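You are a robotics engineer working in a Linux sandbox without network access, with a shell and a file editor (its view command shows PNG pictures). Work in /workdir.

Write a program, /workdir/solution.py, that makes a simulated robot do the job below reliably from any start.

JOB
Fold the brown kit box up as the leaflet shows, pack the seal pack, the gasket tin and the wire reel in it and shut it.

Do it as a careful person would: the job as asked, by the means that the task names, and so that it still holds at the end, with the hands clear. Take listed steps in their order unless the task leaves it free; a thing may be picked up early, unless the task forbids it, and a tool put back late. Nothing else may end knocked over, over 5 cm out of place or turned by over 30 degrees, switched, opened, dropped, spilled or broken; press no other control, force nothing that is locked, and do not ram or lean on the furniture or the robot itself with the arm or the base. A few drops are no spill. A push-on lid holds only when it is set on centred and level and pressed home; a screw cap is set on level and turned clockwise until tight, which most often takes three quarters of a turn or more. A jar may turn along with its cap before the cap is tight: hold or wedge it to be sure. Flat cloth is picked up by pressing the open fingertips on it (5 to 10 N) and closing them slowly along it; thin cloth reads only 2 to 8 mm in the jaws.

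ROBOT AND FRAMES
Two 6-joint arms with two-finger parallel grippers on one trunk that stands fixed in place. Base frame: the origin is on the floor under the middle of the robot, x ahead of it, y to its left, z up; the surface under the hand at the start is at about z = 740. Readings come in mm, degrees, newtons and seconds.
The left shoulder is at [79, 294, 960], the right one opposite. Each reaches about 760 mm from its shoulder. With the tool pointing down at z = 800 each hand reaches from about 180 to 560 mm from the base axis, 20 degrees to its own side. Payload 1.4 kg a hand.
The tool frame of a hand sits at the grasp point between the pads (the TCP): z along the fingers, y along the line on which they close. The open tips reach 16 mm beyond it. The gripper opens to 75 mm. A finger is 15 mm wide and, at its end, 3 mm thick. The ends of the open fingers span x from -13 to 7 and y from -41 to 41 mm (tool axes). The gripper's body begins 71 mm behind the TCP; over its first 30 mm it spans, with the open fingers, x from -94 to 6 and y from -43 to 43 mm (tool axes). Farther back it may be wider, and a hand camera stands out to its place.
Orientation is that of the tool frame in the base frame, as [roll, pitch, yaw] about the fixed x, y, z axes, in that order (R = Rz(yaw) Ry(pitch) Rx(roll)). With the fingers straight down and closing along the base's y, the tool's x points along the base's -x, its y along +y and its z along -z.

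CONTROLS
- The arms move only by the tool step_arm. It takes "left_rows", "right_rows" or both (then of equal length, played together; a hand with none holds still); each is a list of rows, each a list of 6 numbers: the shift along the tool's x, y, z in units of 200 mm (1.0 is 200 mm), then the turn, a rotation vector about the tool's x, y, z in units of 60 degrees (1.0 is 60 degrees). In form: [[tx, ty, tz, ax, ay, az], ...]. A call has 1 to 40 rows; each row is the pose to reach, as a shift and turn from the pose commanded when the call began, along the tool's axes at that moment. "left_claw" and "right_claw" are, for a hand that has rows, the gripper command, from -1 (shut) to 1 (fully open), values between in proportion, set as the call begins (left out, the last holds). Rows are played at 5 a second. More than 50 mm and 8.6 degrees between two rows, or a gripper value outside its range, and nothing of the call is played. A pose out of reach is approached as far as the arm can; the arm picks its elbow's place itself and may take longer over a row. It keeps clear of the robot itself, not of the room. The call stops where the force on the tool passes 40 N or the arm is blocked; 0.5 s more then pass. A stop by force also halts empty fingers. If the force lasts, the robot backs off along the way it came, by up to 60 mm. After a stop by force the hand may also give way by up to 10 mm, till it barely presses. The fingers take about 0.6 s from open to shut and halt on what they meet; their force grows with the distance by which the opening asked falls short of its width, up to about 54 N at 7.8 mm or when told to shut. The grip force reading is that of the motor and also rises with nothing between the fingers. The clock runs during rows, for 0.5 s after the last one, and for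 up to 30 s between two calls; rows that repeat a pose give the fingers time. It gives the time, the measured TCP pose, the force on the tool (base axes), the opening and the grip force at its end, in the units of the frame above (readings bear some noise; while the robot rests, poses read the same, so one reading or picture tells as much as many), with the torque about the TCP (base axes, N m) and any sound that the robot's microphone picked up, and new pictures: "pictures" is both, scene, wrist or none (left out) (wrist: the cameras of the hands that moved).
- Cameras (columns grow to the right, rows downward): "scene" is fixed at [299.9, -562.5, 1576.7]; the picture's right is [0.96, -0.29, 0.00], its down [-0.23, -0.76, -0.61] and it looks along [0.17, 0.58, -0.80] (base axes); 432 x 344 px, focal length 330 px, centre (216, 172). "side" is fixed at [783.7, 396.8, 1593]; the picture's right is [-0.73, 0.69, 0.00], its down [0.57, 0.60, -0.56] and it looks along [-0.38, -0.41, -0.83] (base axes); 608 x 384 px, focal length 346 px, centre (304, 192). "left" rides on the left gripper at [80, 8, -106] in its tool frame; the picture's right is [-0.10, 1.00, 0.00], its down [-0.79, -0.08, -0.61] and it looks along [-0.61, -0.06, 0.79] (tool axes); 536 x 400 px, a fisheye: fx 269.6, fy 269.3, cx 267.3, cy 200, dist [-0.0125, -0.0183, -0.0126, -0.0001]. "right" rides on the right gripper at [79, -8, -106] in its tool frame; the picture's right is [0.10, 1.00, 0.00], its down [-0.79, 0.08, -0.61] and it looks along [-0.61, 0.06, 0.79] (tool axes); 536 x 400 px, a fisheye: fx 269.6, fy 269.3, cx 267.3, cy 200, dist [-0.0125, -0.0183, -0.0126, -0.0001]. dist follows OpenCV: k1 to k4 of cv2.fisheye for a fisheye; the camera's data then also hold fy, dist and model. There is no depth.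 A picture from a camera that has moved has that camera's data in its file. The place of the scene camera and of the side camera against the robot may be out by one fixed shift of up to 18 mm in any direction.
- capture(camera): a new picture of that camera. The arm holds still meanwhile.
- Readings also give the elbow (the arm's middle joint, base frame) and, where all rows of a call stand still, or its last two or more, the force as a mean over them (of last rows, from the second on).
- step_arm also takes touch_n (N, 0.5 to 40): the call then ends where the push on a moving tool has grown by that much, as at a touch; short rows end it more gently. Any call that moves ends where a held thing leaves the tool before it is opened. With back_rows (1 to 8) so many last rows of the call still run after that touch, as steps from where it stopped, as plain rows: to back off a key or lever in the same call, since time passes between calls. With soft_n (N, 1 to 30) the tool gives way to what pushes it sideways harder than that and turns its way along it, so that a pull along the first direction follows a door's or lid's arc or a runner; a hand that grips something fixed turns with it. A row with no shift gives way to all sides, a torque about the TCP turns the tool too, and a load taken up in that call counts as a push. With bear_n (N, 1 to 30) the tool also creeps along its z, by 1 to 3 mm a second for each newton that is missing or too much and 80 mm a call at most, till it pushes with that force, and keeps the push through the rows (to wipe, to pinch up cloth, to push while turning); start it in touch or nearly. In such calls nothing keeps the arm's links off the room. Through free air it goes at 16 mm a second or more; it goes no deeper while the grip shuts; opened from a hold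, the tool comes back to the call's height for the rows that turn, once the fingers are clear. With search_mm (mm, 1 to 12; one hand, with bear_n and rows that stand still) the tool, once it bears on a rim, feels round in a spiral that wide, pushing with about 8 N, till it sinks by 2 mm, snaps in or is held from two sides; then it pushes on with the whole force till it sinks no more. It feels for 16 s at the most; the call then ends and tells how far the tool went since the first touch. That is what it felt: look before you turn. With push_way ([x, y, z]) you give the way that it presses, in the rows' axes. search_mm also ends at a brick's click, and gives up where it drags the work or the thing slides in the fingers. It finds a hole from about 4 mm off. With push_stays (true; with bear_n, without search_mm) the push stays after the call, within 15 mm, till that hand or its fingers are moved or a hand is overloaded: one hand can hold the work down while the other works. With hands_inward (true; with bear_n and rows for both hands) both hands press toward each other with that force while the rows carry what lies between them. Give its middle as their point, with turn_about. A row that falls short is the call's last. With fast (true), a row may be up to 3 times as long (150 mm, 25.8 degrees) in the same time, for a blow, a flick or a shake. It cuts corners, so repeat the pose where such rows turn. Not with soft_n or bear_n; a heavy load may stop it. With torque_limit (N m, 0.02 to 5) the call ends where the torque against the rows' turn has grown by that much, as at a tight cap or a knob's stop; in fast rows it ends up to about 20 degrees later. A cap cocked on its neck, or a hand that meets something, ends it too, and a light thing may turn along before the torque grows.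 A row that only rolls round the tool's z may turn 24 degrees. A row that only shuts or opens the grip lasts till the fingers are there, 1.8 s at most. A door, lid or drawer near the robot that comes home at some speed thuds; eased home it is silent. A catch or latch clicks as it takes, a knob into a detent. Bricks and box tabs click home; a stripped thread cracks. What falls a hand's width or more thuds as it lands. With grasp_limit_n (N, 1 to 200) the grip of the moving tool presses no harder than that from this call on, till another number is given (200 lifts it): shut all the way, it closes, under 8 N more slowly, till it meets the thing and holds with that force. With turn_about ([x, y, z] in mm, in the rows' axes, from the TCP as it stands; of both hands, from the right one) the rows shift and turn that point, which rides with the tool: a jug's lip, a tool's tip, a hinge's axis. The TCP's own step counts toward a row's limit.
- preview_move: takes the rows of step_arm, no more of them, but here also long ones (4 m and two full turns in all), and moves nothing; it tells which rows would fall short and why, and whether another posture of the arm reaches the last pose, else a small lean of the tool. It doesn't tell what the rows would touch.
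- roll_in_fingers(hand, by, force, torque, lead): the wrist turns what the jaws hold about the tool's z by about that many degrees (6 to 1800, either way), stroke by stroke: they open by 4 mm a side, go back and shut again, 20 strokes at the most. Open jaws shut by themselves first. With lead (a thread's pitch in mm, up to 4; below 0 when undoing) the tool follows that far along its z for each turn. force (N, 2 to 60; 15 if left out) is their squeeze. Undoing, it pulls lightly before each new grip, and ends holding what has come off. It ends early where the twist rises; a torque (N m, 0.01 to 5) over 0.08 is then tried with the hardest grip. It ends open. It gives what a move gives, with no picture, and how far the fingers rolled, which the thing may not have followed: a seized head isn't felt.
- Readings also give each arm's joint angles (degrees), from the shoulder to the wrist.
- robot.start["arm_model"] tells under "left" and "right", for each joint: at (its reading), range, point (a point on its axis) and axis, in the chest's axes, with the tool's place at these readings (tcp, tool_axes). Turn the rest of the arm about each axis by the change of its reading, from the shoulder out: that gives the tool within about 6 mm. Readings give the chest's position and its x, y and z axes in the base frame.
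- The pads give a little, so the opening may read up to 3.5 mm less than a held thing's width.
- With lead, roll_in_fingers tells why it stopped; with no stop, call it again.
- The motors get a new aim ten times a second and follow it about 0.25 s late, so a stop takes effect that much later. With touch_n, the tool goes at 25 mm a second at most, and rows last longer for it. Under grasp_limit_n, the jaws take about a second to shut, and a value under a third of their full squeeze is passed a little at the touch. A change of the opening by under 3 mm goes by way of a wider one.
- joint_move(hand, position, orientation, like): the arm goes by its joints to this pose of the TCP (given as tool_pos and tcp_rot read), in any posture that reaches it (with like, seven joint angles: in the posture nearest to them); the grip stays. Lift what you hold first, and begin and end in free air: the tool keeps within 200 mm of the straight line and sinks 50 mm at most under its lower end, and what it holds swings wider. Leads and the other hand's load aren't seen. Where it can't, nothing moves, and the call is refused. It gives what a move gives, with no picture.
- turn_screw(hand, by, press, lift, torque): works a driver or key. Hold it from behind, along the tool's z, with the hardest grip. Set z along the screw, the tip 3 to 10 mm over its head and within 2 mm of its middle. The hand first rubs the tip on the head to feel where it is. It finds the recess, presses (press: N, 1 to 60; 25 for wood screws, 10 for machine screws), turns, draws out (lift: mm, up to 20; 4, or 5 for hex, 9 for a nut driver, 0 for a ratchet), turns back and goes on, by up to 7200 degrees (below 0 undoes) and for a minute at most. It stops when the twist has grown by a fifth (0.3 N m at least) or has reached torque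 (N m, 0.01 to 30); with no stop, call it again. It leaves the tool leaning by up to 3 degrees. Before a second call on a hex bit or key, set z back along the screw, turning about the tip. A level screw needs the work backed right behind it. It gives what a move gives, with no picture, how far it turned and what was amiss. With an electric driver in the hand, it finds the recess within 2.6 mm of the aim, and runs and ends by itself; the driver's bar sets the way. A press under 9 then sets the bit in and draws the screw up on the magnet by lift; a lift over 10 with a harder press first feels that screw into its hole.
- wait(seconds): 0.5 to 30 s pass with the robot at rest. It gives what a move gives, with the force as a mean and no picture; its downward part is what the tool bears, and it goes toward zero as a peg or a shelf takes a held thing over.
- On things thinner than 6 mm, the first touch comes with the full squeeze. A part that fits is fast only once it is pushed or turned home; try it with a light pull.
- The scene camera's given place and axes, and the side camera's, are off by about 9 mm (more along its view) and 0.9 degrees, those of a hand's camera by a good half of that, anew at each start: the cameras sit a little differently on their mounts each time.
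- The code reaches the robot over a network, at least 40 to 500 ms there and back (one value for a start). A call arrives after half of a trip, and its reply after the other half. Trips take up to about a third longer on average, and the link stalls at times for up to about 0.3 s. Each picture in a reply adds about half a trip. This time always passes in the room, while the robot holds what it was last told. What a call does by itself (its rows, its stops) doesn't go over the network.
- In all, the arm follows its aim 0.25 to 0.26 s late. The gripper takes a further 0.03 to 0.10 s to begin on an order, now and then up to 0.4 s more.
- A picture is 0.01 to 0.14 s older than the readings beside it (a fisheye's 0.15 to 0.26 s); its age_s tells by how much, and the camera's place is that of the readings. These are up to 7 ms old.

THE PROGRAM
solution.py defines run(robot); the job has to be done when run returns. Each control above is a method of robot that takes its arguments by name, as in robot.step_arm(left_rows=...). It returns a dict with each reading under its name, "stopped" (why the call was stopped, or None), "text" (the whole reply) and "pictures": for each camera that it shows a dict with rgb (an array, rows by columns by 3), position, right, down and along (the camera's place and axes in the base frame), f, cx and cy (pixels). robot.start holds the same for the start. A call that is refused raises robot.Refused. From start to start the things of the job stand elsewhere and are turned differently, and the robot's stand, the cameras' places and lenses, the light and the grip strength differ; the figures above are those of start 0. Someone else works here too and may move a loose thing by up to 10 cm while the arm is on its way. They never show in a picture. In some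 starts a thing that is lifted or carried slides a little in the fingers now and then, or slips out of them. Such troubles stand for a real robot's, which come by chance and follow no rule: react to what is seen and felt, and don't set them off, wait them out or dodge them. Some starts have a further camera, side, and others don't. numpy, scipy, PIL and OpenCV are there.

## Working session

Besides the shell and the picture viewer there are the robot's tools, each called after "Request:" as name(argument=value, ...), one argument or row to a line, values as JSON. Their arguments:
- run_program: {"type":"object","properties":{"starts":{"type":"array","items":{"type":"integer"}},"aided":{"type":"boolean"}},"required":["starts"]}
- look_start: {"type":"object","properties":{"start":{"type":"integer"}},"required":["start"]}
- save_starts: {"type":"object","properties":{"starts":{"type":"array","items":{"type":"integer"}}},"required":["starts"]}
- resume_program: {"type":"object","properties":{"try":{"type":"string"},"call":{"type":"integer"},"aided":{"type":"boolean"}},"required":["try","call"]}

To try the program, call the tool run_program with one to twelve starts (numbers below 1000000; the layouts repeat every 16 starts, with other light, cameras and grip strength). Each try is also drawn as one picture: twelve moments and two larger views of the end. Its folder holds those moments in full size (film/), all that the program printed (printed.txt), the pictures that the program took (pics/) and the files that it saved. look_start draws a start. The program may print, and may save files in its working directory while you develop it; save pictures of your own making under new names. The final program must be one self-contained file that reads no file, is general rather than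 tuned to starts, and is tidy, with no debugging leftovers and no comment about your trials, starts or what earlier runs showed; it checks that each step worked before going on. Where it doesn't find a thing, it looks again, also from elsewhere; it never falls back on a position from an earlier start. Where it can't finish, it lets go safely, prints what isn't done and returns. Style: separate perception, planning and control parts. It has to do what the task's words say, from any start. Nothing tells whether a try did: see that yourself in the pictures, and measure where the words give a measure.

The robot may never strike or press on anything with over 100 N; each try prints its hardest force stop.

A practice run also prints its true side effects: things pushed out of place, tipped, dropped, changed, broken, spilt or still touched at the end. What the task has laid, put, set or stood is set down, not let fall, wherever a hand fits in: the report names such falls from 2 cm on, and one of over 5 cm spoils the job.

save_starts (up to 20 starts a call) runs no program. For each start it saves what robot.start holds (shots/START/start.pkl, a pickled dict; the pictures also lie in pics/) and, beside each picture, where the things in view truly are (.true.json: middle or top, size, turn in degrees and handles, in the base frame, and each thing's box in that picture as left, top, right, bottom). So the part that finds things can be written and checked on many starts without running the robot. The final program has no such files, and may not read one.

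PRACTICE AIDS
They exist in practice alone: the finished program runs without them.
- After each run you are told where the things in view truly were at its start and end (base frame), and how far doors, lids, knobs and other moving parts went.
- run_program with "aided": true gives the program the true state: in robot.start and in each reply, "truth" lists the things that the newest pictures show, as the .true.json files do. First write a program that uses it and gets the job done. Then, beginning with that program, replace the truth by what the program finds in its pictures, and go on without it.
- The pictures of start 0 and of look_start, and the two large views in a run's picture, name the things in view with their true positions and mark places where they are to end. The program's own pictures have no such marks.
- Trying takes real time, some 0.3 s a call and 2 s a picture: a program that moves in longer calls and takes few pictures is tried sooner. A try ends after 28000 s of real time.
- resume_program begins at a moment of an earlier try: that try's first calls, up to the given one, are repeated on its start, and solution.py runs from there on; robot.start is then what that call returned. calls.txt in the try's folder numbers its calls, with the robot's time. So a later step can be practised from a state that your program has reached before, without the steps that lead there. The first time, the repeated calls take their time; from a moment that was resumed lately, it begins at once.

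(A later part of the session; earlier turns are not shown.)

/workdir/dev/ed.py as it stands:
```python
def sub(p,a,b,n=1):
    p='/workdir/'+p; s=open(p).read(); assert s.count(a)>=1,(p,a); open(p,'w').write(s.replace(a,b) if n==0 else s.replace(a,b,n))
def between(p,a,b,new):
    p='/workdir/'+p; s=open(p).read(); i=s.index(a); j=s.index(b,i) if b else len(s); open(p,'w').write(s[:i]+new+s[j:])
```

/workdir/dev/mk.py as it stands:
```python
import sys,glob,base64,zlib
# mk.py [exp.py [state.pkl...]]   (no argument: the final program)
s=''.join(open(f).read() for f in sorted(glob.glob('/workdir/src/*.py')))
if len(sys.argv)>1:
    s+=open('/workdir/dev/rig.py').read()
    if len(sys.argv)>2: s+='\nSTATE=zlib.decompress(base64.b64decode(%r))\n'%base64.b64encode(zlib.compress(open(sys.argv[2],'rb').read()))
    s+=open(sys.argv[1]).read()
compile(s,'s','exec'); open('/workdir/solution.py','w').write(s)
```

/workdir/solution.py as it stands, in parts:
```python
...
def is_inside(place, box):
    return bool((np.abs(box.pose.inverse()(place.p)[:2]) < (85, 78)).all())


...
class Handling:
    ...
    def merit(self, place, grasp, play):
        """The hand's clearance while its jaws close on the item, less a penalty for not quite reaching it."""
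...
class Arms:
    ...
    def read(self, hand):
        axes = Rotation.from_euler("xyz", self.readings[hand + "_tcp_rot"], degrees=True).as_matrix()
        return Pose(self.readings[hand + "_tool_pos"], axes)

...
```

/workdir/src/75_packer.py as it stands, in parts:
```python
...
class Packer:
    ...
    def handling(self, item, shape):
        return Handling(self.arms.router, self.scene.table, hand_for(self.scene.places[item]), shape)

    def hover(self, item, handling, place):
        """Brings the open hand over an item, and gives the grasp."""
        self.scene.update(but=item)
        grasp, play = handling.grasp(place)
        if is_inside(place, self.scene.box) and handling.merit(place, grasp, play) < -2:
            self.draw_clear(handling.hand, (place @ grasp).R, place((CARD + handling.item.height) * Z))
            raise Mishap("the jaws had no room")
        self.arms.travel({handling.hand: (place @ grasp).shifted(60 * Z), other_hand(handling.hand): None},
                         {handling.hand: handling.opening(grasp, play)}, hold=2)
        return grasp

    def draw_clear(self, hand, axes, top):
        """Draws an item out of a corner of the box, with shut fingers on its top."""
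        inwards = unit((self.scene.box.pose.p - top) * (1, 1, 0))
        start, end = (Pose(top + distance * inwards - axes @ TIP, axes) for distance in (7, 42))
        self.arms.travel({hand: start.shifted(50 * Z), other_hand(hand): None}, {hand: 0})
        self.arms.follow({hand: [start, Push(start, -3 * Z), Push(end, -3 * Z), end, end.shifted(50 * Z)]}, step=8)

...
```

Request:
run_program(
  starts=[96,97,98,99,100,101],
  aided=true,
)

```text
start 96: the program ran to its end; ended at 1981 s after 787 calls; force stops 0; side effects: kit box flap is still touched; gasket tin was let fall 4 cm into its place; picture: runs/079_start96/film.png
truly, at the start (base frame, mm): brown kit box middle [478.0, 70.0, 741.0], turned 166.0 degrees; seal pack middle [410.0, 310.0, 750.0], turned 142.0 degrees; brown kit box inside top [478.0, 69.0, 743.0], turned 166.0 degrees; gasket tin middle [625.0, 303.0, 749.0], turned -106.0 degrees; wire reel middle [470.0, -361.0, 749.0], turned 126.0 degrees; brown kit box right front ear middle [396.0, 201.0, 741.0], turned to -0.0 degrees (shut 90.0, open 0.0); brown kit box right back ear middle [346.0, -6.0, 741.0], turned to 0.0 degrees (shut 90.0, open 0.0); brown kit box right lid wing middle [331.0, -110.0, 741.0], turned to 0.0 degrees (shut 90.0, open 0.0); brown kit box right side middle [370.0, 97.0, 741.0], turned to 0.0 degrees (shut 90.0, open 0.0); brown kit box front wall middle [503.0, 174.0, 741.0], turned to -0.0 degrees (shut 90.0, open 0.0); brown kit box wall top middle [510.0, 201.0, 741.0], turned to -0.0 degrees (shut 90.0, open 0.0); brown kit box back wall middle [453.0, -33.0, 741.0], turned to -0.0 degrees (shut 90.0, open 0.0); brown kit box lid middle [429.0, -131.0, 741.0], turned to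 -0.0 degrees (shut 90.0, open 0.0); brown kit box inner wall middle [516.0, 227.0, 741.0], turned to -0.0 degrees (shut 90.0, open 0.0); brown kit box lid flap middle [407.0, -225.0, 741.0], turned to 0.0 degrees (shut 90.0, open 0.0); brown kit box left lid wing middle [527.0, -158.0, 741.0], turned to 0.0 degrees (shut 90.0, open 0.0)
truly, at the end (base frame, mm): brown kit box middle [607.0, -137.0, 741.0], turned 145.0 degrees; seal pack middle [575.0, -92.0, 753.0], turned 144.0 degrees; brown kit box inside top [606.0, -139.0, 743.0], turned 145.0 degrees; gasket tin middle [645.0, -138.0, 752.0], turned -132.0 degrees; wire reel middle [592.0, -178.0, 752.0], turned -56.0 degrees; brown kit box lid flap middle [486.0, -314.0, 898.0], turned to 54.1 degrees (shut 90.0, open 0.0); brown kit box right lid wing middle [449.0, -224.0, 832.0], turned to 91.5 degrees (shut 90.0, open 0.0); brown kit box lid middle [508.0, -281.0, 818.0], turned to 34.4 degrees (shut 90.0, open 0.0); brown kit box right side middle [536.0, -88.0, 766.0], turned to 88.7 degrees (shut 90.0, open 0.0); brown kit box right front ear middle [604.0, -40.0, 767.0], turned to 89.6 degrees (shut 90.0, open 0.0); brown kit box left lid wing middle [582.0, -316.0, 832.0], turned to 92.9 degrees (shut 90.0, open 0.0); brown kit box wall top middle [652.0, -73.0, 791.0], turned to 80.5 degrees (shut 90.0, open 0.0); brown kit box right back ear middle [513.0, -169.0, 767.0], turned to 86.9 degrees (shut 90.0, open 0.0); brown kit box inner wall middle [650.0, -76.0, 767.0], turned to 98.5 degrees (shut 90.0, open 0.0); brown kit box front wall middle [654.0, -70.0, 766.0], turned to 89.5 degrees (shut 90.0, open 0.0); brown kit box back wall middle [548.0, -224.0, 749.0], turned to 18.5 degrees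 (shut 90.0, open 0.0)
truly, parts that move: brown kit box right front ear turns from 90 (shut) to 0 (open) degrees: -0 at the start, -6 to 147.2 on the way, 89.6 at the end; brown kit box right back ear turns from 90 (shut) to 0 (open) degrees: 0 at the start, -6 to 153.1 on the way, 86.9 at the end; brown kit box right lid wing turns from 90 (shut) to 0 (open) degrees: 0 at the start, 0 to 154.3 on the way, 91.5 at the end; brown kit box right side turns from 90 (shut) to 0 (open) degrees: 0 at the start, 0 to 137.4 on the way, 88.7 at the end; brown kit box front wall turns from 90 (shut) to 0 (open) degrees: -0 at the start, -1.1 to 93.1 on the way, 89.5 at the end; brown kit box wall top turns from 90 (shut) to 0 (open) degrees: -0 at the start, -0 to 97.5 on the way, 80.5 at the end; brown kit box back wall turns from 90 (shut) to 0 (open) degrees: -0 at the start, -0.2 to 58.9 on the way, 18.5 at the end; brown kit box lid turns from 90 (shut) to 0 (open) degrees: -0 at the start, -0 to 82.4 on the way, 34.4 at the end
reached 14

start 97: the program ran to its end; ended at 1828 s after 709 calls; force stops 0; side effects: kit seals was dropped, not set down; seal pack was let fall 5 cm into its place; gasket tin was let fall 5 cm into its place; picture: runs/079_start97/film.png
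truly, at the start (base frame, mm): brown kit box middle [488.0, -76.0, 741.0], turned 176.0 degrees; seal pack middle [503.0, 232.0, 750.0], turned 154.0 degrees; brown kit box inside top [488.0, -78.0, 743.0], turned 176.0 degrees; gasket tin middle [624.0, 199.0, 749.0], turned 80.0 degrees; wire reel middle [545.0, -496.0, 749.0], turned -138.0 degrees; brown kit box right back ear middle [369.0, -174.0, 741.0], turned to 0.0 degrees (shut 90.0, open 0.0); brown kit box right lid wing middle [372.0, -279.0, 741.0], turned to 0.0 degrees (shut 90.0, open 0.0); brown kit box right side middle [377.0, -68.0, 741.0], turned to 0.0 degrees (shut 90.0, open 0.0); brown kit box back wall middle [480.0, -182.0, 741.0], turned to -0.0 degrees (shut 90.0, open 0.0); diaphragm middle [470.0, 525.0, 751.0], turned -90.0 degrees; brown kit box lid middle [473.0, -283.0, 741.0], turned to 0.0 degrees (shut 90.0, open 0.0); ring nut middle [425.0, 620.0, 748.0], turned -90.0 degrees; brown kit box right front ear middle [385.0, 39.0, 741.0], turned to -0.0 degrees (shut 90.0, open 0.0); scrap tray middle [530.0, 385.0, 752.0], turned -90.0 degrees; brown kit box lid flap middle [466.0, -379.0, 741.0], turned to 0.0 degrees (shut 90.0, open 0.0); brown kit box front wall middle [495.0, 30.0, 741.0], turned to -0.0 degrees (shut 90.0, open 0.0)
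truly, at the end (base frame, mm): brown kit box middle [591.0, -92.0, 741.0], turned 156.0 degrees; seal pack middle [554.0, -79.0, 753.0], turned 145.0 degrees; brown kit box inside top [590.0, -93.0, 743.0], turned 156.0 degrees; gasket tin middle [635.0, -80.0, 752.0], turned 19.0 degrees; wire reel middle [586.0, -128.0, 752.0], turned -155.0 degrees; brown kit box right lid wing middle [439.0, -230.0, 807.0], turned to 91.7 degrees (shut 90.0, open 0.0); brown kit box lid flap middle [483.0, -331.0, 849.0], turned to 52.8 degrees (shut 90.0, open 0.0); brown kit box lid middle [511.0, -270.0, 789.0], turned to 21.6 degrees (shut 90.0, open 0.0); brown kit box right back ear middle [504.0, -140.0, 767.0], turned to 87.0 degrees (shut 90.0, open 0.0); brown kit box left lid wing middle [588.0, -297.0, 807.0], turned to 93.0 degrees (shut 90.0, open 0.0); brown kit box back wall middle [548.0, -188.0, 746.0], turned to 9.6 degrees (shut 90.0, open 0.0); brown kit box right side middle [512.0, -56.0, 766.0], turned to 88.6 degrees (shut 90.0, open 0.0); brown kit box left back ear middle [613.0, -188.0, 767.0], turned to 87.9 degrees (shut 90.0, open 0.0); brown kit box wall top middle [623.0, -20.0, 791.0], turned to 78.8 degrees (shut 90.0, open 0.0); brown kit box front wall middle [625.0, -17.0, 766.0], turned to 89.5 degrees (shut 90.0, open 0.0); brown kit box inner wall middle [622.0, -23.0, 768.0], turned to 100.2 degrees (shut 90.0, open 0.0)
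truly, parts that move: brown kit box right back ear turns from 90 (shut) to 0 (open) degrees: 0 at the start, -1.5 to 153.5 on the way, 87 at the end; brown kit box right lid wing turns from 90 (shut) to 0 (open) degrees: 0 at the start, 0 to 154.5 on the way, 91.7 at the end; brown kit box right side turns from 90 (shut) to 0 (open) degrees: 0 at the start, -0.1 to 135 on the way, 88.6 at the end; brown kit box back wall turns from 90 (shut) to 0 (open) degrees: -0 at the start, -0.8 to 60.5 on the way, 9.6 at the end; brown kit box lid turns from 90 (shut) to 0 (open) degrees: 0 at the start, 0 to 83.5 on the way, 21.6 at the end; brown kit box right front ear turns from 90 (shut) to 0 (open) degrees: -0 at the start, -1.5 to 147.2 on the way, 89.6 at the end; brown kit box lid flap turns from 90 (shut) to 0 (open) degrees: 0 at the start, -16.6 to 94.2 on the way, 52.8 at the end; brown kit box front wall turns from 90 (shut) to 0 (open) degrees: -0 at the start, -2.1 to 93.4 on the way, 89.5 at the end
reached 14

start 98: the program ran to its end; ended at 1215 s after 555 calls; force stops 0; side effects: seal pack was let fall 5 cm into its place; gasket tin was let fall 5 cm into its place; wire reel was let fall 5 cm into its place; picture: runs/079_start98/film.png
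truly, at the start (base frame, mm): brown kit box middle [366.0, 74.0, 741.0], turned 158.0 degrees; seal pack middle [246.0, 334.0, 750.0], turned 58.0 degrees; brown kit box inside top [365.0, 72.0, 743.0], turned 158.0 degrees; gasket tin middle [487.0, 304.0, 749.0], turned 85.0 degrees; wire reel middle [268.0, -343.0, 749.0], turned 75.0 degrees; brown kit box back wall middle [326.0, -25.0, 741.0], turned to -0.0 degrees (shut 90.0, open 0.0); brown kit box right back ear middle [223.0, 18.0, 741.0], turned to 0.0 degrees (shut 90.0, open 0.0); brown kit box lid middle [287.0, -118.0, 741.0], turned to -0.0 degrees (shut 90.0, open 0.0); brown kit box right lid wing middle [193.0, -83.0, 741.0], turned to 0.0 degrees (shut 90.0, open 0.0); brown kit box right front ear middle [304.0, 215.0, 741.0], turned to -0.0 degrees (shut 90.0, open 0.0); brown kit box right side middle [263.0, 116.0, 741.0], turned to 0.0 degrees (shut 90.0, open 0.0); brown kit box front wall middle [406.0, 172.0, 741.0], turned to -0.0 degrees (shut 90.0, open 0.0); brown kit box wall top middle [417.0, 198.0, 741.0], turned to -0.0 degrees (shut 90.0, open 0.0); brown kit box inner wall middle [427.0, 223.0, 741.0], turned to -0.0 degrees (shut 90.0, open 0.0); brown kit box left back ear middle [429.0, -66.0, 741.0], turned to 0.0 degrees (shut 90.0, open 0.0); brown kit box left lid wing middle [380.0, -159.0, 741.0], turned to 0.0 degrees (shut 90.0, open 0.0)
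truly, at the end (base frame, mm): brown kit box middle [480.0, -39.0, 741.0], turned 174.0 degrees; seal pack middle [443.0, -1.0, 753.0], turned -3.0 degrees; brown kit box inside top [480.0, -40.0, 743.0], turned 174.0 degrees; gasket tin middle [518.0, -10.0, 752.0], turned -6.0 degrees; brown kit box wall top middle [488.0, 39.0, 791.0], turned to 79.5 degrees (shut 90.0, open 0.0); brown kit box front wall middle [488.0, 43.0, 766.0], turned to 89.5 degrees (shut 90.0, open 0.0); brown kit box inner wall middle [488.0, 36.0, 768.0], turned to 99.6 degrees (shut 90.0, open 0.0); brown kit box lid flap middle [487.0, 31.0, 764.0], turned to 85.4 degrees (shut 90.0, open 0.0); brown kit box left front ear middle [545.0, 33.0, 766.0], turned to 89.6 degrees (shut 90.0, open 0.0); brown kit box right front ear middle [431.0, 45.0, 766.0], turned to 89.6 degrees (shut 90.0, open 0.0); brown kit box lid middle [479.0, -45.0, 787.0], turned to 94.4 degrees (shut 90.0, open 0.0); brown kit box back wall middle [472.0, -121.0, 766.0], turned to 88.0 degrees (shut 90.0, open 0.0); brown kit box right back ear middle [413.0, -110.0, 766.0], turned to 90.3 degrees (shut 90.0, open 0.0); brown kit box left lid wing middle [560.0, -51.0, 768.0], turned to 92.3 degrees (shut 90.0, open 0.0); brown kit box left side middle [566.0, -48.0, 766.0], turned to 89.7 degrees (shut 90.0, open 0.0); brown kit box right lid wing middle [399.0, -35.0, 768.0], turned to 91.8 degrees (shut 90.0, open 0.0)
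truly, parts that move: brown kit box back wall turns from 90 (shut) to 0 (open) degrees: -0 at the start, -2.7 to 90.5 on the way, 88 at the end; brown kit box right back ear turns from 90 (shut) to 0 (open) degrees: 0 at the start, -3.7 to 152.8 on the way, 90.3 at the end; brown kit box lid turns from 90 (shut) to 0 (open) degrees: -0 at the start, -0 to 94.4 on the way, 94.4 at the end; brown kit box right lid wing turns from 90 (shut) to 0 (open) degrees: 0 at the start, 0 to 155.6 on the way, 91.8 at the end; brown kit box right front ear turns from 90 (shut) to 0 (open) degrees: -0 at the start, -3.8 to 146.5 on the way, 89.6 at the end; brown kit box right side turns from 90 (shut) to 0 (open) degrees: 0 at the start, 0 to 136.3 on the way, 88.7 at the end; brown kit box front wall turns from 90 (shut) to 0 (open) degrees: -0 at the start, -2.3 to 93 on the way, 89.5 at the end; brown kit box wall top turns from 90 (shut) to 0 (open) degrees: -0 at the start, -0 to 89.5 on the way, 79.5 at the end
reached 15

start 99: the program ran to its end; ended at 1441 s after 584 calls; force stops 0; side effects: kit seals was dropped, not set down; seal pack was let fall 5 cm into its place; picture: runs/079_start99/film.png
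truly, at the start (base frame, mm): brown kit box middle [386.0, -195.0, 741.0], turned 149.0 degrees; seal pack middle [330.0, 199.0, 750.0], turned 167.0 degrees; brown kit box inside top [386.0, -196.0, 743.0], turned 149.0 degrees; gasket tin middle [448.0, 172.0, 749.0], turned -145.0 degrees; wire reel middle [262.0, -565.0, 749.0], turned -54.0 degrees; brown kit box right front ear middle [347.0, -45.0, 741.0], turned to -0.0 degrees (shut 90.0, open 0.0); brown kit box right side middle [291.0, -137.0, 741.0], turned to 0.0 degrees (shut 90.0, open 0.0); brown kit box back wall middle [332.0, -286.0, 741.0], turned to -0.0 degrees (shut 90.0, open 0.0); brown kit box right back ear middle [237.0, -228.0, 741.0], turned to 0.0 degrees (shut 90.0, open 0.0); brown kit box lid middle [279.0, -372.0, 741.0], turned to -0.0 degrees (shut 90.0, open 0.0); brown kit box left back ear middle [427.0, -342.0, 741.0], turned to 0.0 degrees (shut 90.0, open 0.0); brown kit box front wall middle [441.0, -103.0, 741.0], turned to -0.0 degrees (shut 90.0, open 0.0); brown kit box wall top middle [456.0, -80.0, 741.0], turned to -0.0 degrees (shut 90.0, open 0.0); brown kit box right lid wing middle [191.0, -323.0, 741.0], turned to 0.0 degrees (shut 90.0, open 0.0); brown kit box inner wall middle [470.0, -56.0, 741.0], turned to 0.0 degrees (shut 90.0, open 0.0); brown kit box left side middle [482.0, -252.0, 741.0], turned to 0.0 degrees (shut 90.0, open 0.0)
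truly, at the end (base frame, mm): brown kit box middle [482.0, -41.0, 741.0], turned 180.0 degrees; seal pack middle [447.0, -4.0, 753.0], turned 178.0 degrees; brown kit box inside top [482.0, -43.0, 743.0], turned 180.0 degrees; gasket tin middle [516.0, -11.0, 752.0], turned 62.0 degrees; wire reel middle [494.0, -75.0, 752.0], turned 100.0 degrees; brown kit box wall top middle [482.0, 37.0, 791.0], turned to 79.8 degrees (shut 90.0, open 0.0); brown kit box front wall middle [482.0, 41.0, 766.0], turned to 89.5 degrees (shut 90.0, open 0.0); brown kit box inner wall middle [482.0, 33.0, 768.0], turned to 99.3 degrees (shut 90.0, open 0.0); brown kit box left front ear middle [539.0, 37.0, 766.0], turned to 89.6 degrees (shut 90.0, open 0.0); brown kit box lid flap middle [482.0, 29.0, 764.0], turned to 85.0 degrees (shut 90.0, open 0.0); brown kit box right front ear middle [425.0, 37.0, 766.0], turned to 89.6 degrees (shut 90.0, open 0.0); brown kit box lid middle [482.0, -48.0, 787.0], turned to 94.7 degrees (shut 90.0, open 0.0); brown kit box left lid wing middle [563.0, -46.0, 768.0], turned to 92.2 degrees (shut 90.0, open 0.0); brown kit box left side middle [568.0, -42.0, 766.0], turned to 89.7 degrees (shut 90.0, open 0.0); brown kit box right back ear middle [422.0, -119.0, 766.0], turned to 90.7 degrees (shut 90.0, open 0.0); brown kit box back wall middle [481.0, -124.0, 766.0], turned to 87.7 degrees (shut 90.0, open 0.0)
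truly, parts that move: brown kit box right front ear turns from 90 (shut) to 0 (open) degrees: -0 at the start, -5.6 to 147.7 on the way, 89.6 at the end; brown kit box right side turns from 90 (shut) to 0 (open) degrees: 0 at the start, 0 to 137.2 on the way, 88.6 at the end; brown kit box back wall turns from 90 (shut) to 0 (open) degrees: -0 at the start, -0.7 to 90.5 on the way, 87.7 at the end; brown kit box right back ear turns from 90 (shut) to 0 (open) degrees: 0 at the start, -5.5 to 152.8 on the way, 90.7 at the end; brown kit box lid turns from 90 (shut) to 0 (open) degrees: -0 at the start, -0.1 to 94.7 on the way, 94.7 at the end; brown kit box left back ear turns from 90 (shut) to 0 (open) degrees: 0 at the start, -2.5 to 155.5 on the way, 90.7 at the end; brown kit box front wall turns from 90 (shut) to 0 (open) degrees: -0 at the start, -0.4 to 93 on the way, 89.5 at the end; brown kit box wall top turns from 90 (shut) to 0 (open) degrees: -0 at the start, -0.2 to 85.6 on the way, 79.8 at the end
reached 15

start 100: the program ran to its end; ended at 1452 s after 564 calls; force stops 0; side effects: kit seals was dropped, not set down; seal pack was let fall 5 cm into its place; picture: runs/079_start100/film.png
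truly, at the start (base frame, mm): brown kit box middle [385.0, 93.0, 741.0], turned -169.0 degrees; seal pack middle [265.0, 358.0, 750.0], turned 80.0 degrees; brown kit box inside top [385.0, 91.0, 743.0], turned -169.0 degrees; gasket tin middle [521.0, 286.0, 749.0], turned 124.0 degrees; wire reel middle [289.0, -296.0, 749.0], turned 158.0 degrees; brown kit box right back ear middle [295.0, -31.0, 741.0], turned to 0.0 degrees (shut 90.0, open 0.0); brown kit box right lid wing middle [325.0, -132.0, 741.0], turned to 0.0 degrees (shut 90.0, open 0.0); brown kit box right side middle [276.0, 73.0, 741.0], turned to 0.0 degrees (shut 90.0, open 0.0); brown kit box back wall middle [405.0, -11.0, 741.0], turned to -0.0 degrees (shut 90.0, open 0.0); brown kit box inner wall middle [355.0, 252.0, 741.0], turned to 0.0 degrees (shut 90.0, open 0.0); brown kit box lid middle [423.0, -111.0, 741.0], turned to 0.0 degrees (shut 90.0, open 0.0); brown kit box wall top middle [360.0, 225.0, 741.0], turned to -0.0 degrees (shut 90.0, open 0.0); brown kit box right front ear middle [256.0, 178.0, 741.0], turned to -0.0 degrees (shut 90.0, open 0.0); brown kit box front wall middle [365.0, 198.0, 741.0], turned to -0.0 degrees (shut 90.0, open 0.0); brown kit box lid flap middle [441.0, -205.0, 741.0], turned to 0.0 degrees (shut 90.0, open 0.0); brown kit box left front ear middle [474.0, 219.0, 741.0], turned to -0.0 degrees (shut 90.0, open 0.0)
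truly, at the end (base frame, mm): brown kit box middle [494.0, -36.0, 741.0], turned 175.0 degrees; seal pack middle [473.0, -8.0, 753.0], turned -1.0 degrees; brown kit box inside top [494.0, -38.0, 743.0], turned 175.0 degrees; gasket tin middle [534.0, -18.0, 752.0], turned 79.0 degrees; brown kit box wall top middle [501.0, 42.0, 791.0], turned to 79.8 degrees (shut 90.0, open 0.0); brown kit box front wall middle [501.0, 45.0, 766.0], turned to 89.5 degrees (shut 90.0, open 0.0); brown kit box inner wall middle [501.0, 38.0, 768.0], turned to 99.2 degrees (shut 90.0, open 0.0); brown kit box lid flap middle [500.0, 34.0, 764.0], turned to 85.5 degrees (shut 90.0, open 0.0); brown kit box right front ear middle [444.0, 47.0, 766.0], turned to 89.6 degrees (shut 90.0, open 0.0); brown kit box left front ear middle [558.0, 37.0, 766.0], turned to 89.6 degrees (shut 90.0, open 0.0); brown kit box lid middle [494.0, -43.0, 787.0], turned to 94.3 degrees (shut 90.0, open 0.0); brown kit box back wall middle [487.0, -118.0, 766.0], turned to 88.1 degrees (shut 90.0, open 0.0); brown kit box right back ear middle [429.0, -109.0, 766.0], turned to 90.6 degrees (shut 90.0, open 0.0); brown kit box right lid wing middle [413.0, -33.0, 768.0], turned to 91.0 degrees (shut 90.0, open 0.0); brown kit box left lid wing middle [575.0, -47.0, 768.0], turned to 92.4 degrees (shut 90.0, open 0.0); brown kit box right side middle [408.0, -29.0, 766.0], turned to 89.6 degrees (shut 90.0, open 0.0)
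truly, parts that move: brown kit box right back ear turns from 90 (shut) to 0 (open) degrees: 0 at the start, -6.5 to 153.1 on the way, 90.6 at the end; brown kit box right lid wing turns from 90 (shut) to 0 (open) degrees: 0 at the start, 0 to 154.1 on the way, 91 at the end; brown kit box right side turns from 90 (shut) to 0 (open) degrees: 0 at the start, 0 to 137.7 on the way, 89.6 at the end; brown kit box back wall turns from 90 (shut) to 0 (open) degrees: -0 at the start, -4.1 to 90.5 on the way, 88.1 at the end; brown kit box inner wall turns from 90 (shut) to 0 (open) degrees: 0 at the start, 0 to 110.5 on the way, 99.2 at the end; brown kit box lid turns from 90 (shut) to 0 (open) degrees: 0 at the start, 0 to 94.3 on the way, 94.3 at the end; brown kit box wall top turns from 90 (shut) to 0 (open) degrees: -0 at the start, -0 to 92.5 on the way, 79.8 at the end; brown kit box right front ear turns from 90 (shut) to 0 (open) degrees: -0 at the start, -6.5 to 146.4 on the way, 89.6 at the end
reached 15

start 101: the program ran to its end; ended at 1572 s after 673 calls; force stops 0; side effects: none; picture: runs/079_start101/film.png
truly, at the start (base frame, mm): brown kit box middle [474.0, -52.0, 741.0], turned 157.0 degrees; seal pack middle [512.0, 242.0, 750.0], turned 68.0 degrees; brown kit box inside top [473.0, -53.0, 743.0], turned 157.0 degrees; gasket tin middle [400.0, 180.0, 749.0], turned 57.0 degrees; wire reel middle [448.0, -413.0, 749.0], turned -43.0 degrees; brown kit box right back ear middle [330.0, -105.0, 741.0], turned to 0.0 degrees (shut 90.0, open 0.0); brown kit box back wall middle [432.0, -150.0, 741.0], turned to -0.0 degrees (shut 90.0, open 0.0); brown kit box right lid wing middle [298.0, -205.0, 741.0], turned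 to 0.0 degrees (shut 90.0, open 0.0); brown kit box lid middle [392.0, -242.0, 741.0], turned to -0.0 degrees (shut 90.0, open 0.0); brown kit box right side middle [372.0, -8.0, 741.0], turned to -0.0 degrees (shut 90.0, open 0.0); brown kit box lid flap middle [354.0, -331.0, 741.0], turned to 0.0 degrees (shut 90.0, open 0.0); brown kit box left lid wing middle [483.0, -285.0, 741.0], turned to 0.0 degrees (shut 90.0, open 0.0); brown kit box left back ear middle [534.0, -193.0, 741.0], turned to 0.0 degrees (shut 90.0, open 0.0); brown kit box left side middle [576.0, -96.0, 741.0], turned to 0.0 degrees (shut 90.0, open 0.0); brown kit box right front ear middle [414.0, 91.0, 741.0], turned to -0.0 degrees (shut 90.0, open 0.0); brown kit box front wall middle [516.0, 46.0, 741.0], turned to -0.0 degrees (shut 90.0, open 0.0)
truly, at the end (base frame, mm): brown kit box middle [577.0, -104.0, 741.0], turned 164.0 degrees; seal pack middle [540.0, -70.0, 753.0], turned -17.0 degrees; brown kit box inside top [577.0, -105.0, 743.0], turned 164.0 degrees; gasket tin middle [624.0, -66.0, 752.0], turned -4.0 degrees; wire reel middle [588.0, -93.0, 752.0], turned -4.0 degrees; brown kit box right front ear middle [543.0, -12.0, 767.0], turned to 89.6 degrees (shut 90.0, open 0.0); brown kit box wall top middle [598.0, -28.0, 791.0], turned to 75.9 degrees (shut 90.0, open 0.0); brown kit box right lid wing middle [497.0, -84.0, 778.0], turned to 90.5 degrees (shut 90.0, open 0.0); brown kit box lid flap middle [596.0, -36.0, 783.0], turned to 90.2 degrees (shut 90.0, open 0.0); brown kit box right side middle [493.0, -80.0, 766.0], turned to 88.7 degrees (shut 90.0, open 0.0); brown kit box inner wall middle [597.0, -32.0, 768.0], turned to 103.1 degrees (shut 90.0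, open 0.0); brown kit box front wall middle [599.0, -25.0, 766.0], turned to 89.6 degrees (shut 90.0, open 0.0); brown kit box lid middle [575.0, -111.0, 797.0], turned to 88.2 degrees (shut 90.0, open 0.0); brown kit box right back ear middle [498.0, -163.0, 767.0], turned to 89.8 degrees (shut 90.0, open 0.0); brown kit box left front ear middle [654.0, -44.0, 767.0], turned to 89.6 degrees (shut 90.0, open 0.0); brown kit box back wall middle [554.0, -183.0, 766.0], turned to 87.1 degrees (shut 90.0, open 0.0)
truly, parts that move: brown kit box right back ear turns from 90 (shut) to 0 (open) degrees: 0 at the start, -2 to 153.9 on the way, 89.8 at the end; brown kit box back wall turns from 90 (shut) to 0 (open) degrees: -0 at the start, -2.2 to 90.6 on the way, 87.1 at the end; brown kit box right lid wing turns from 90 (shut) to 0 (open) degrees: 0 at the start, 0 to 154 on the way, 90.5 at the end; brown kit box lid turns from 90 (shut) to 0 (open) degrees: -0 at the start, -0 to 88.3 on the way, 88.2 at the end; brown kit box right side turns from 90 (shut) to 0 (open) degrees: -0 at the start, -0 to 135.4 on the way, 88.7 at the end; brown kit box lid flap turns from 90 (shut) to 0 (open) degrees: 0 at the start, -15.8 to 103.6 on the way, 90.2 at the end; brown kit box left lid wing turns from 90 (shut) to 0 (open) degrees: 0 at the start, 0 to 156.8 on the way, 92.4 at the end; brown kit box left back ear turns from 90 (shut) to 0 (open) degrees: 0 at the start, -2.2 to 155.4 on the way, 89.8 at the end
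reached 15
```

```bash
cd /workdir; for s in 98 101; do echo "=== $s"; sed -n '/pack the/,$p' runs/079_start$s/dev.txt | grep -v "dropped\|not in the hand" | cut -c1-150 | head -64; done; grep "== end" runs/079_*/dev.txt; for s in runs/079_*; do sed -n '1,/pack the/p' $s/dev.txt | grep -E "MISHAP|GAP|FAILED" | cut -c1-150; done
```

```text
=== 98
== 12 pack the items call 342 real 1319
DROP at seal pack -51 51
[358] t798 n2 q0.80 at 418,9,-5.0 err -1.2,-12.7,-3.0 BW=7/nan LID=22/22
  close 66 [367.1  65.5] -> [375.  64. 750.] 0.71  true [373.  76. 753.] tilt 0
[362] n2 seal pack [375.  64.] true [373.  76. 753.]
  MISHAP ('the jaws had no room',) ['hover:2247', 'approach:2263', 'move:2228', 'handle:2370']
[368] t818 n2 q0.77 at 433,-9,-5.7 err -2.0,-12.6,-2.7 BW=7/nan LID=23/21
  close 70 [375.  64.] -> [390.   45.6 750. ] 0.54  true [390.  58. 753.] tilt 0
[372] n2 seal pack [390.   45.6] true [390.  58. 753.]
  MISHAP ('the jaws had no room',) ['hover:2247', 'approach:2263', 'move:2228', 'handle:2370']
[378] t842 n2 q0.78 at 450,-28,-7.1 err -2.3,-14.4,-2.1 BW=7/nan LID=22/21
  close 74 [390.   45.6] -> [409.  28. 750.] 0.55  true [408.  41. 753.] tilt 0
[382] n2 seal pack [409.  28.] true [408.  41. 753.]
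  MISHAP ('the jaws had no room',) ['hover:2247', 'approach:2263', 'move:2228', 'handle:2370']
[388] t863 n2 q0.76 at 470,-53,-10.3 err -4.1,-14.9,-2.3 BW=7/nan LID=22/20
  close 78 [409.  28.] -> [433.   4. 750.] 0.64  true [434.  18. 753.] tilt 0
[392] n2 seal pack [433.   4.] true [434.  18. 753.]
  MISHAP ('the jaws had no room',) ['hover:2247', 'approach:2263', 'move:2228', 'handle:2370']
[398] t884 n2 q0.75 at 480,-68,-10.4 err -4.6,-15.3,-2.4 BW=8/nan LID=21/20
  close 82 [433.   4.] -> [444. -13. 750.] 0.60  true [445.   3. 753.] tilt 0
[402] n2 seal pack [444. -13.] true [445.   3. 753.]
  MISHAP ('the jaws had no room',) ['hover:2247', 'approach:2263', 'move:2228', 'handle:2370']
[408] t906 n2 q0.78 at 482,-70,-10.4 err -4.6,-15.0,-2.4 BW=8/nan LID=20/20
  close 86 [444. -13.] -> [464. -35. 750.] 0.85  true [466. -19. 753.] tilt 0
[412] n2 seal pack [464. -35.] true [466. -19. 753.]
[424] n1 seal pack [452. -37.] true [455. -20. 753.]
DROP at gasket tin 58 47
[440] t966 n2 q0.77 at 482,-62,-8.0 err -4.2,-15.3,-2.0 BW=9/nan LID=19/19
[442] n1 gasket tin [540. -30.] true [543.  -8. 752.]
  MISHAP ('the jaws had no room',) ['hover:2247', 'approach:2263', 'move:2228', 'handle:2370']
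[448] t988 n2 q0.75 at 475,-63,-8.3 err -3.8,-14.9,-2.3 BW=10/nan LID=19/19
[450] n1 gasket tin [526. -30.] true [532. -14. 752.]
  MISHAP ('the jaws had no room',) ['hover:2247', 'approach:2263', 'move:2228', 'handle:2370']
[456] t1008 n2 q0.76 at 475,-63,-8.3 err -3.8,-14.8,-2.3 BW=9/nan LID=19/19
[458] n1 gasket tin [511. -49.] true [513. -29. 752.]
[471] n1 gasket tin [517. -33.] true [519. -13. 752.]
[484] n1 gasket tin [520. -36.] true [520. -18. 752.]
DROP at wire reel 60 -52
[501] t1109 n2 q0.78 at 477,-62,-8.1 err -4.6,-16.4,-2.1 BW=10/10 LID=19/18
[503] n1 wire reel [ 525. -118.] true [ 531. -104.  752.]
[516] n1 wire reel [ 487. -102.] true [491. -86. 752.]
[519] t1141 n2 q0.78 at 478,-62,-8.1 err -4.8,-16.1,-3.1 BW=10/10 LID=19/18 FL=54/53 nW=92/92 fW=93/nan
[521] n1 seal pack [444. -26.] true [446.  -9. 753.]
[523] n1 gasket tin [521. -36.] true [521. -18. 752.]
[525] n1 wire reel [ 486. -100.] true [491. -86. 752.]
[528] t1159 n2 q0.77 at 478,-62,-8.0 err -4.8,-16.0,-3.0 BW=10/10 LID=18/18 FL=54/53 nW=92/92 fW=93/nan
== 13 check the lid call 528 real 1867
== 14 shut the lid call 528 real 1867
[555] t1214 n2 q0.63 at 477,-57,-8.3 err -3.1,-17.9,-2.3 BW=86/88 LID=100/94 FL=71/85 nBE=85/90 fBE=84/91
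== end 15 call 555 clock 1214 real 1995
=== 101
== 12 pack the items call 380 real 1449
DROP at seal pack -51 51
[396] t908 n2 q0.74 at 458,11,-4.5 err -2.2,-7.5,-1.5 BW=6/nan LID=22/21
  close 71 [408.5  67.2] -> [414.  69. 750.] 0.76  true [414.  74. 753.] tilt 0
[400] n2 seal pack [414.  69.] true [414.  74. 753.]
  MISHAP ('the jaws had no room',) ['hover:2247', 'approach:2263', 'move:2228', 'handle:2370']
[406] t930 n2 q0.75 at 473,-8,-6.6 err -2.6,-7.2,-1.6 BW=7/nan LID=22/21
  close 75 [414.  69.] -> [432.  50. 750.] 0.52  true [433.  55. 753.] tilt 0
[410] n2 seal pack [432.  50.] true [433.  55. 753.]
  MISHAP ('the jaws had no room',) ['hover:2247', 'approach:2263', 'move:2228', 'handle:2370']
[416] t952 n2 q0.74 at 490,-27,-9.1 err -2.7,-7.0,-1.1 BW=7/nan LID=22/21
  close 79 [432.  50.] -> [451.  33. 750.] 0.56  true [452.  38. 753.] tilt 0
[420] n2 seal pack [451.  33.] true [452.  38. 753.]
  MISHAP ('the jaws had no room',) ['hover:2247', 'approach:2263', 'move:2228', 'handle:2370']
[426] t974 n2 q0.74 at 503,-46,-10.4 err -3.6,-7.7,-1.4 BW=7/nan LID=21/21
  close 83 [451.  33.] -> [466.   14.4 750. ] 0.54  true [467.  21. 753.] tilt 0
[430] n2 seal pack [466.   14.4] true [467.  21. 753.]
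  MISHAP ('the jaws had no room',) ['hover:2247', 'approach:2263', 'move:2228', 'handle:2370']
[436] t998 n2 q0.77 at 518,-63,-11.6 err -3.6,-7.3,-1.6 BW=8/9 LID=21/20
  close 87 [466.   14.4] -> [479.2 -14.4 750. ] 0.54  true [484.   3. 753.] tilt 0
[440] n2 seal pack [479.2 -14.4] true [484.   3. 753.]
  MISHAP ('the jaws had no room',) ['hover:2247', 'approach:2263', 'move:2228', 'handle:2370']
[446] t1022 n2 q0.76 at 539,-83,-13.0 err -4.0,-7.4,-1.0 BW=8/9 LID=22/20
  close 91 [479.2 -14.4] -> [503. -24. 750.] 0.50  true [507. -15. 753.] tilt 0
[450] n2 seal pack [503. -24.] true [507. -15. 753.]
  MISHAP ('the jaws had no room',) ['hover:2247', 'approach:2263', 'move:2228', 'handle:2370']
[456] t1043 n2 q0.77 at 556,-101,-14.1 err -5.0,-7.5,-1.1 BW=8/9 LID=21/20
  close 95 [503. -24.] -> [523. -41. 750.] 0.55  true [526. -33. 753.] tilt 0
[460] n2 seal pack [523. -41.] true [526. -33. 753.]
FAILED the seal pack could not be moved [526. -33. 753.] 0
DROP at gasket tin 58 47
[477] t1090 n2 q0.79 at 556,-97,-12.7 err -5.9,-7.9,-1.7 BW=8/10 LID=22/19
[479] n1 gasket tin [623. -68.] true [627. -57. 752.]
  MISHAP ('the jaws had no room',) ['hover:2247', 'approach:2263', 'move:2228', 'handle:2370']
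[485] t1116 n2 q0.78 at 556,-97,-12.7 err -5.9,-7.6,-1.7 BW=8/10 LID=22/19 fBE=86/74
[487] n1 gasket tin [601. -76.] true [606. -66. 752.]
  GAP 493 right [9.2 0.8]
[500] n1 gasket tin [597. -80.] true [602. -70. 752.]
DROP at wire reel -60 -52
[517] t1191 n2 q0.77 at 557,-97,-12.7 err -5.4,-8.0,-1.7 BW=8/10 LID=21/19 fBE=86/74
  close 109 [ 486.2 -130.8] -> [ 497.3 -141.2  761.7] 0.57 standing true [ 503. -130.  765.] tilt 90
[521] n2 wire reel [ 488.3 -138.3] true [ 503. -130.  765.]
  TOPPLE wire reel
  MISHAP ('the jaws had no room',) ['hover:2247', 'lay_flat:2236', 'lay_flat:2665', 'handle:2368']
[527] t1216 n2 q0.78 at 557,-97,-12.8 err -5.3,-7.9,-1.8 BW=8/10 LID=21/19 fBE=86/74
  close 113 [ 488.3 -138.3] -> [ 507.2 -123.5  761.7] 0.50 standing true [ 513. -114.  764.] tilt 90
[531] n2 wire reel [ 499.4 -118.1] true [ 513. -114.  764.]
  TOPPLE wire reel
[545] n1 wire reel [ 381. -485.] true [ 391. -481.  749.]
[558] n1 wire reel [ 558. -135.] true [ 563. -126.  752.]
[561] t1310 n2 q0.76 at 556,-97,-12.7 err -5.8,-8.4,-1.7 BW=8/10 LID=21/19 FL=52/53 nW=92/91 fBE=85/75 fW=94/nan
  close 120 [523. -41.] -> [521.5 -37.7 750. ] 0.53  true [525. -29. 753.] tilt 0
[565] n2 seal pack [521.5 -37.7] true [525. -29. 753.]
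[567] n1 gasket tin [597. -80.] true [601. -70. 752.]
[569] n1 wire reel [ 559. -138.] true [ 563. -126.  752.]
  MISHAP ('the jaws had no room',) ['hover:2247', 'approach:2263', 'move:2228', 'handle:2370']
[575] t1342 n2 q0.76 at 570,-119,-14.6 err -6.6,-8.9,-1.6 BW=8/10 LID=22/19 fBE=85/75
  close 126 [521.5 -37.7] -> [540. -59. 750.] 0.68  true [542. -49. 753.] tilt 0
[579] n2 seal pack [540. -59.] true [542. -49. 753.]
  MISHAP ('the jaws had no room',) ['hover:2247', 'approach:2263', 'move:2228', 'handle:2370']
[585] t1365 n2 q0.73 at 571,-119,-14.6 err -6.3,-8.7,-1.6 BW=8/10 LID=22/19 fBE=85/75
[587] n1 seal pack [548. -76.] true [552. -66. 753.]
  MISHAP ('the jaws had no room',) ['hover:2247', 'approach:2263', 'move:2228', 'handle:2370']
[593] t1387 n2 q0.74 at 571,-119,-14.5 err -6.0,-8.5,-1.5 BW=8/10 LID=23/19 fBE=86/75
runs/079_start100/dev.txt:== end 15 call 564 clock 1451 real 2197
runs/079_start101/dev.txt:== end 15 call 673 clock 1572 real 2535
runs/079_start96/dev.txt:== end 14 call 787 clock 1980 real 2996
runs/079_start97/dev.txt:== end 14 call 709 clock 1827 real 2658
runs/079_start98/dev.txt:== end 15 call 555 clock 1214 real 1995
runs/079_start99/dev.txt:== end 15 call 584 clock 1440 real 2161
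  MISHAP ('stopped in row 2 (right hand): the held thing left the tool; the commanded pose is now the measured one',) ['play:1729', 'insist:1657', 'pi
  MISHAP ('stopped in row 5 (right hand): the arm was blocked; the commanded pose is now the measured one',) ['play:1729', 'follow:1649', 'press_tabs:
  MISHAP ('the item is not there',) ['approach:2273', 'move:2228', 'handle:2370', 'handle:2648']
```

```bash
cd /workdir && cat > /tmp/e11.py <<'E'
exec(open('/workdir/dev/ed.py').read())
sub('src/75_packer.py','''        if is_inside(place, self.scene.box) and handling.merit(place, grasp, play) < -2:
''','''        contents = [other for other, spot in self.scene.places.items() if is_inside(spot, self.scene.box)]
        if item in contents and len(contents) > 1 and handling.merit(place, grasp, play) < -2:
''')
sub('src/75_packer.py','''"""Draws an item out of a corner of the box, with shut fingers on its top."""''','''"""Draws an item out of a corner by its top. Other items have to weigh the box down, or it would slide along."""''')
E
python3 /tmp/e11.py && python3 dev/mk.py && cp solution.py old/solution_080.py && cp -r src old/src_080 && python3 - <<'E'
import ast,builtins,symtable,re
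s=open('/workdir/solution.py').read(); g={}; exec(compile(s,'s','exec'),g)
def walk(t):
    for x in t.get_symbols():
        if x.is_global() and x.is_referenced() and x.get_name() not in g and not hasattr(builtins,x.get_name()): print('UNDEFINED',x.get_name(),t.get_name())
    for c in t.get_children(): walk(c)
walk(symtable.symtable(s,'s','exec'))
for n in ast.walk(ast.parse(s)):
    if isinstance(n,(ast.FunctionDef,ast.ClassDef)) and not n.name.startswith('__') and len(re.findall(r'\b'+n.name+r'\b',s))<2: print('unused',n.name)
print(len(s.split('\n')),'lines',[l for l in s.split('\n') if re.search(r'\bopen\(|pickle|truth|print\(',l)])
E
```

```text
UNDEFINED u top
UNDEFINED v top
unused on_level
2497 lines ['            print("The tabs of the inner wall were not heard to click home.")', '        print(f"Not done: {\', \'.join(name for name, _ in steps)} ({trouble}).")']
```

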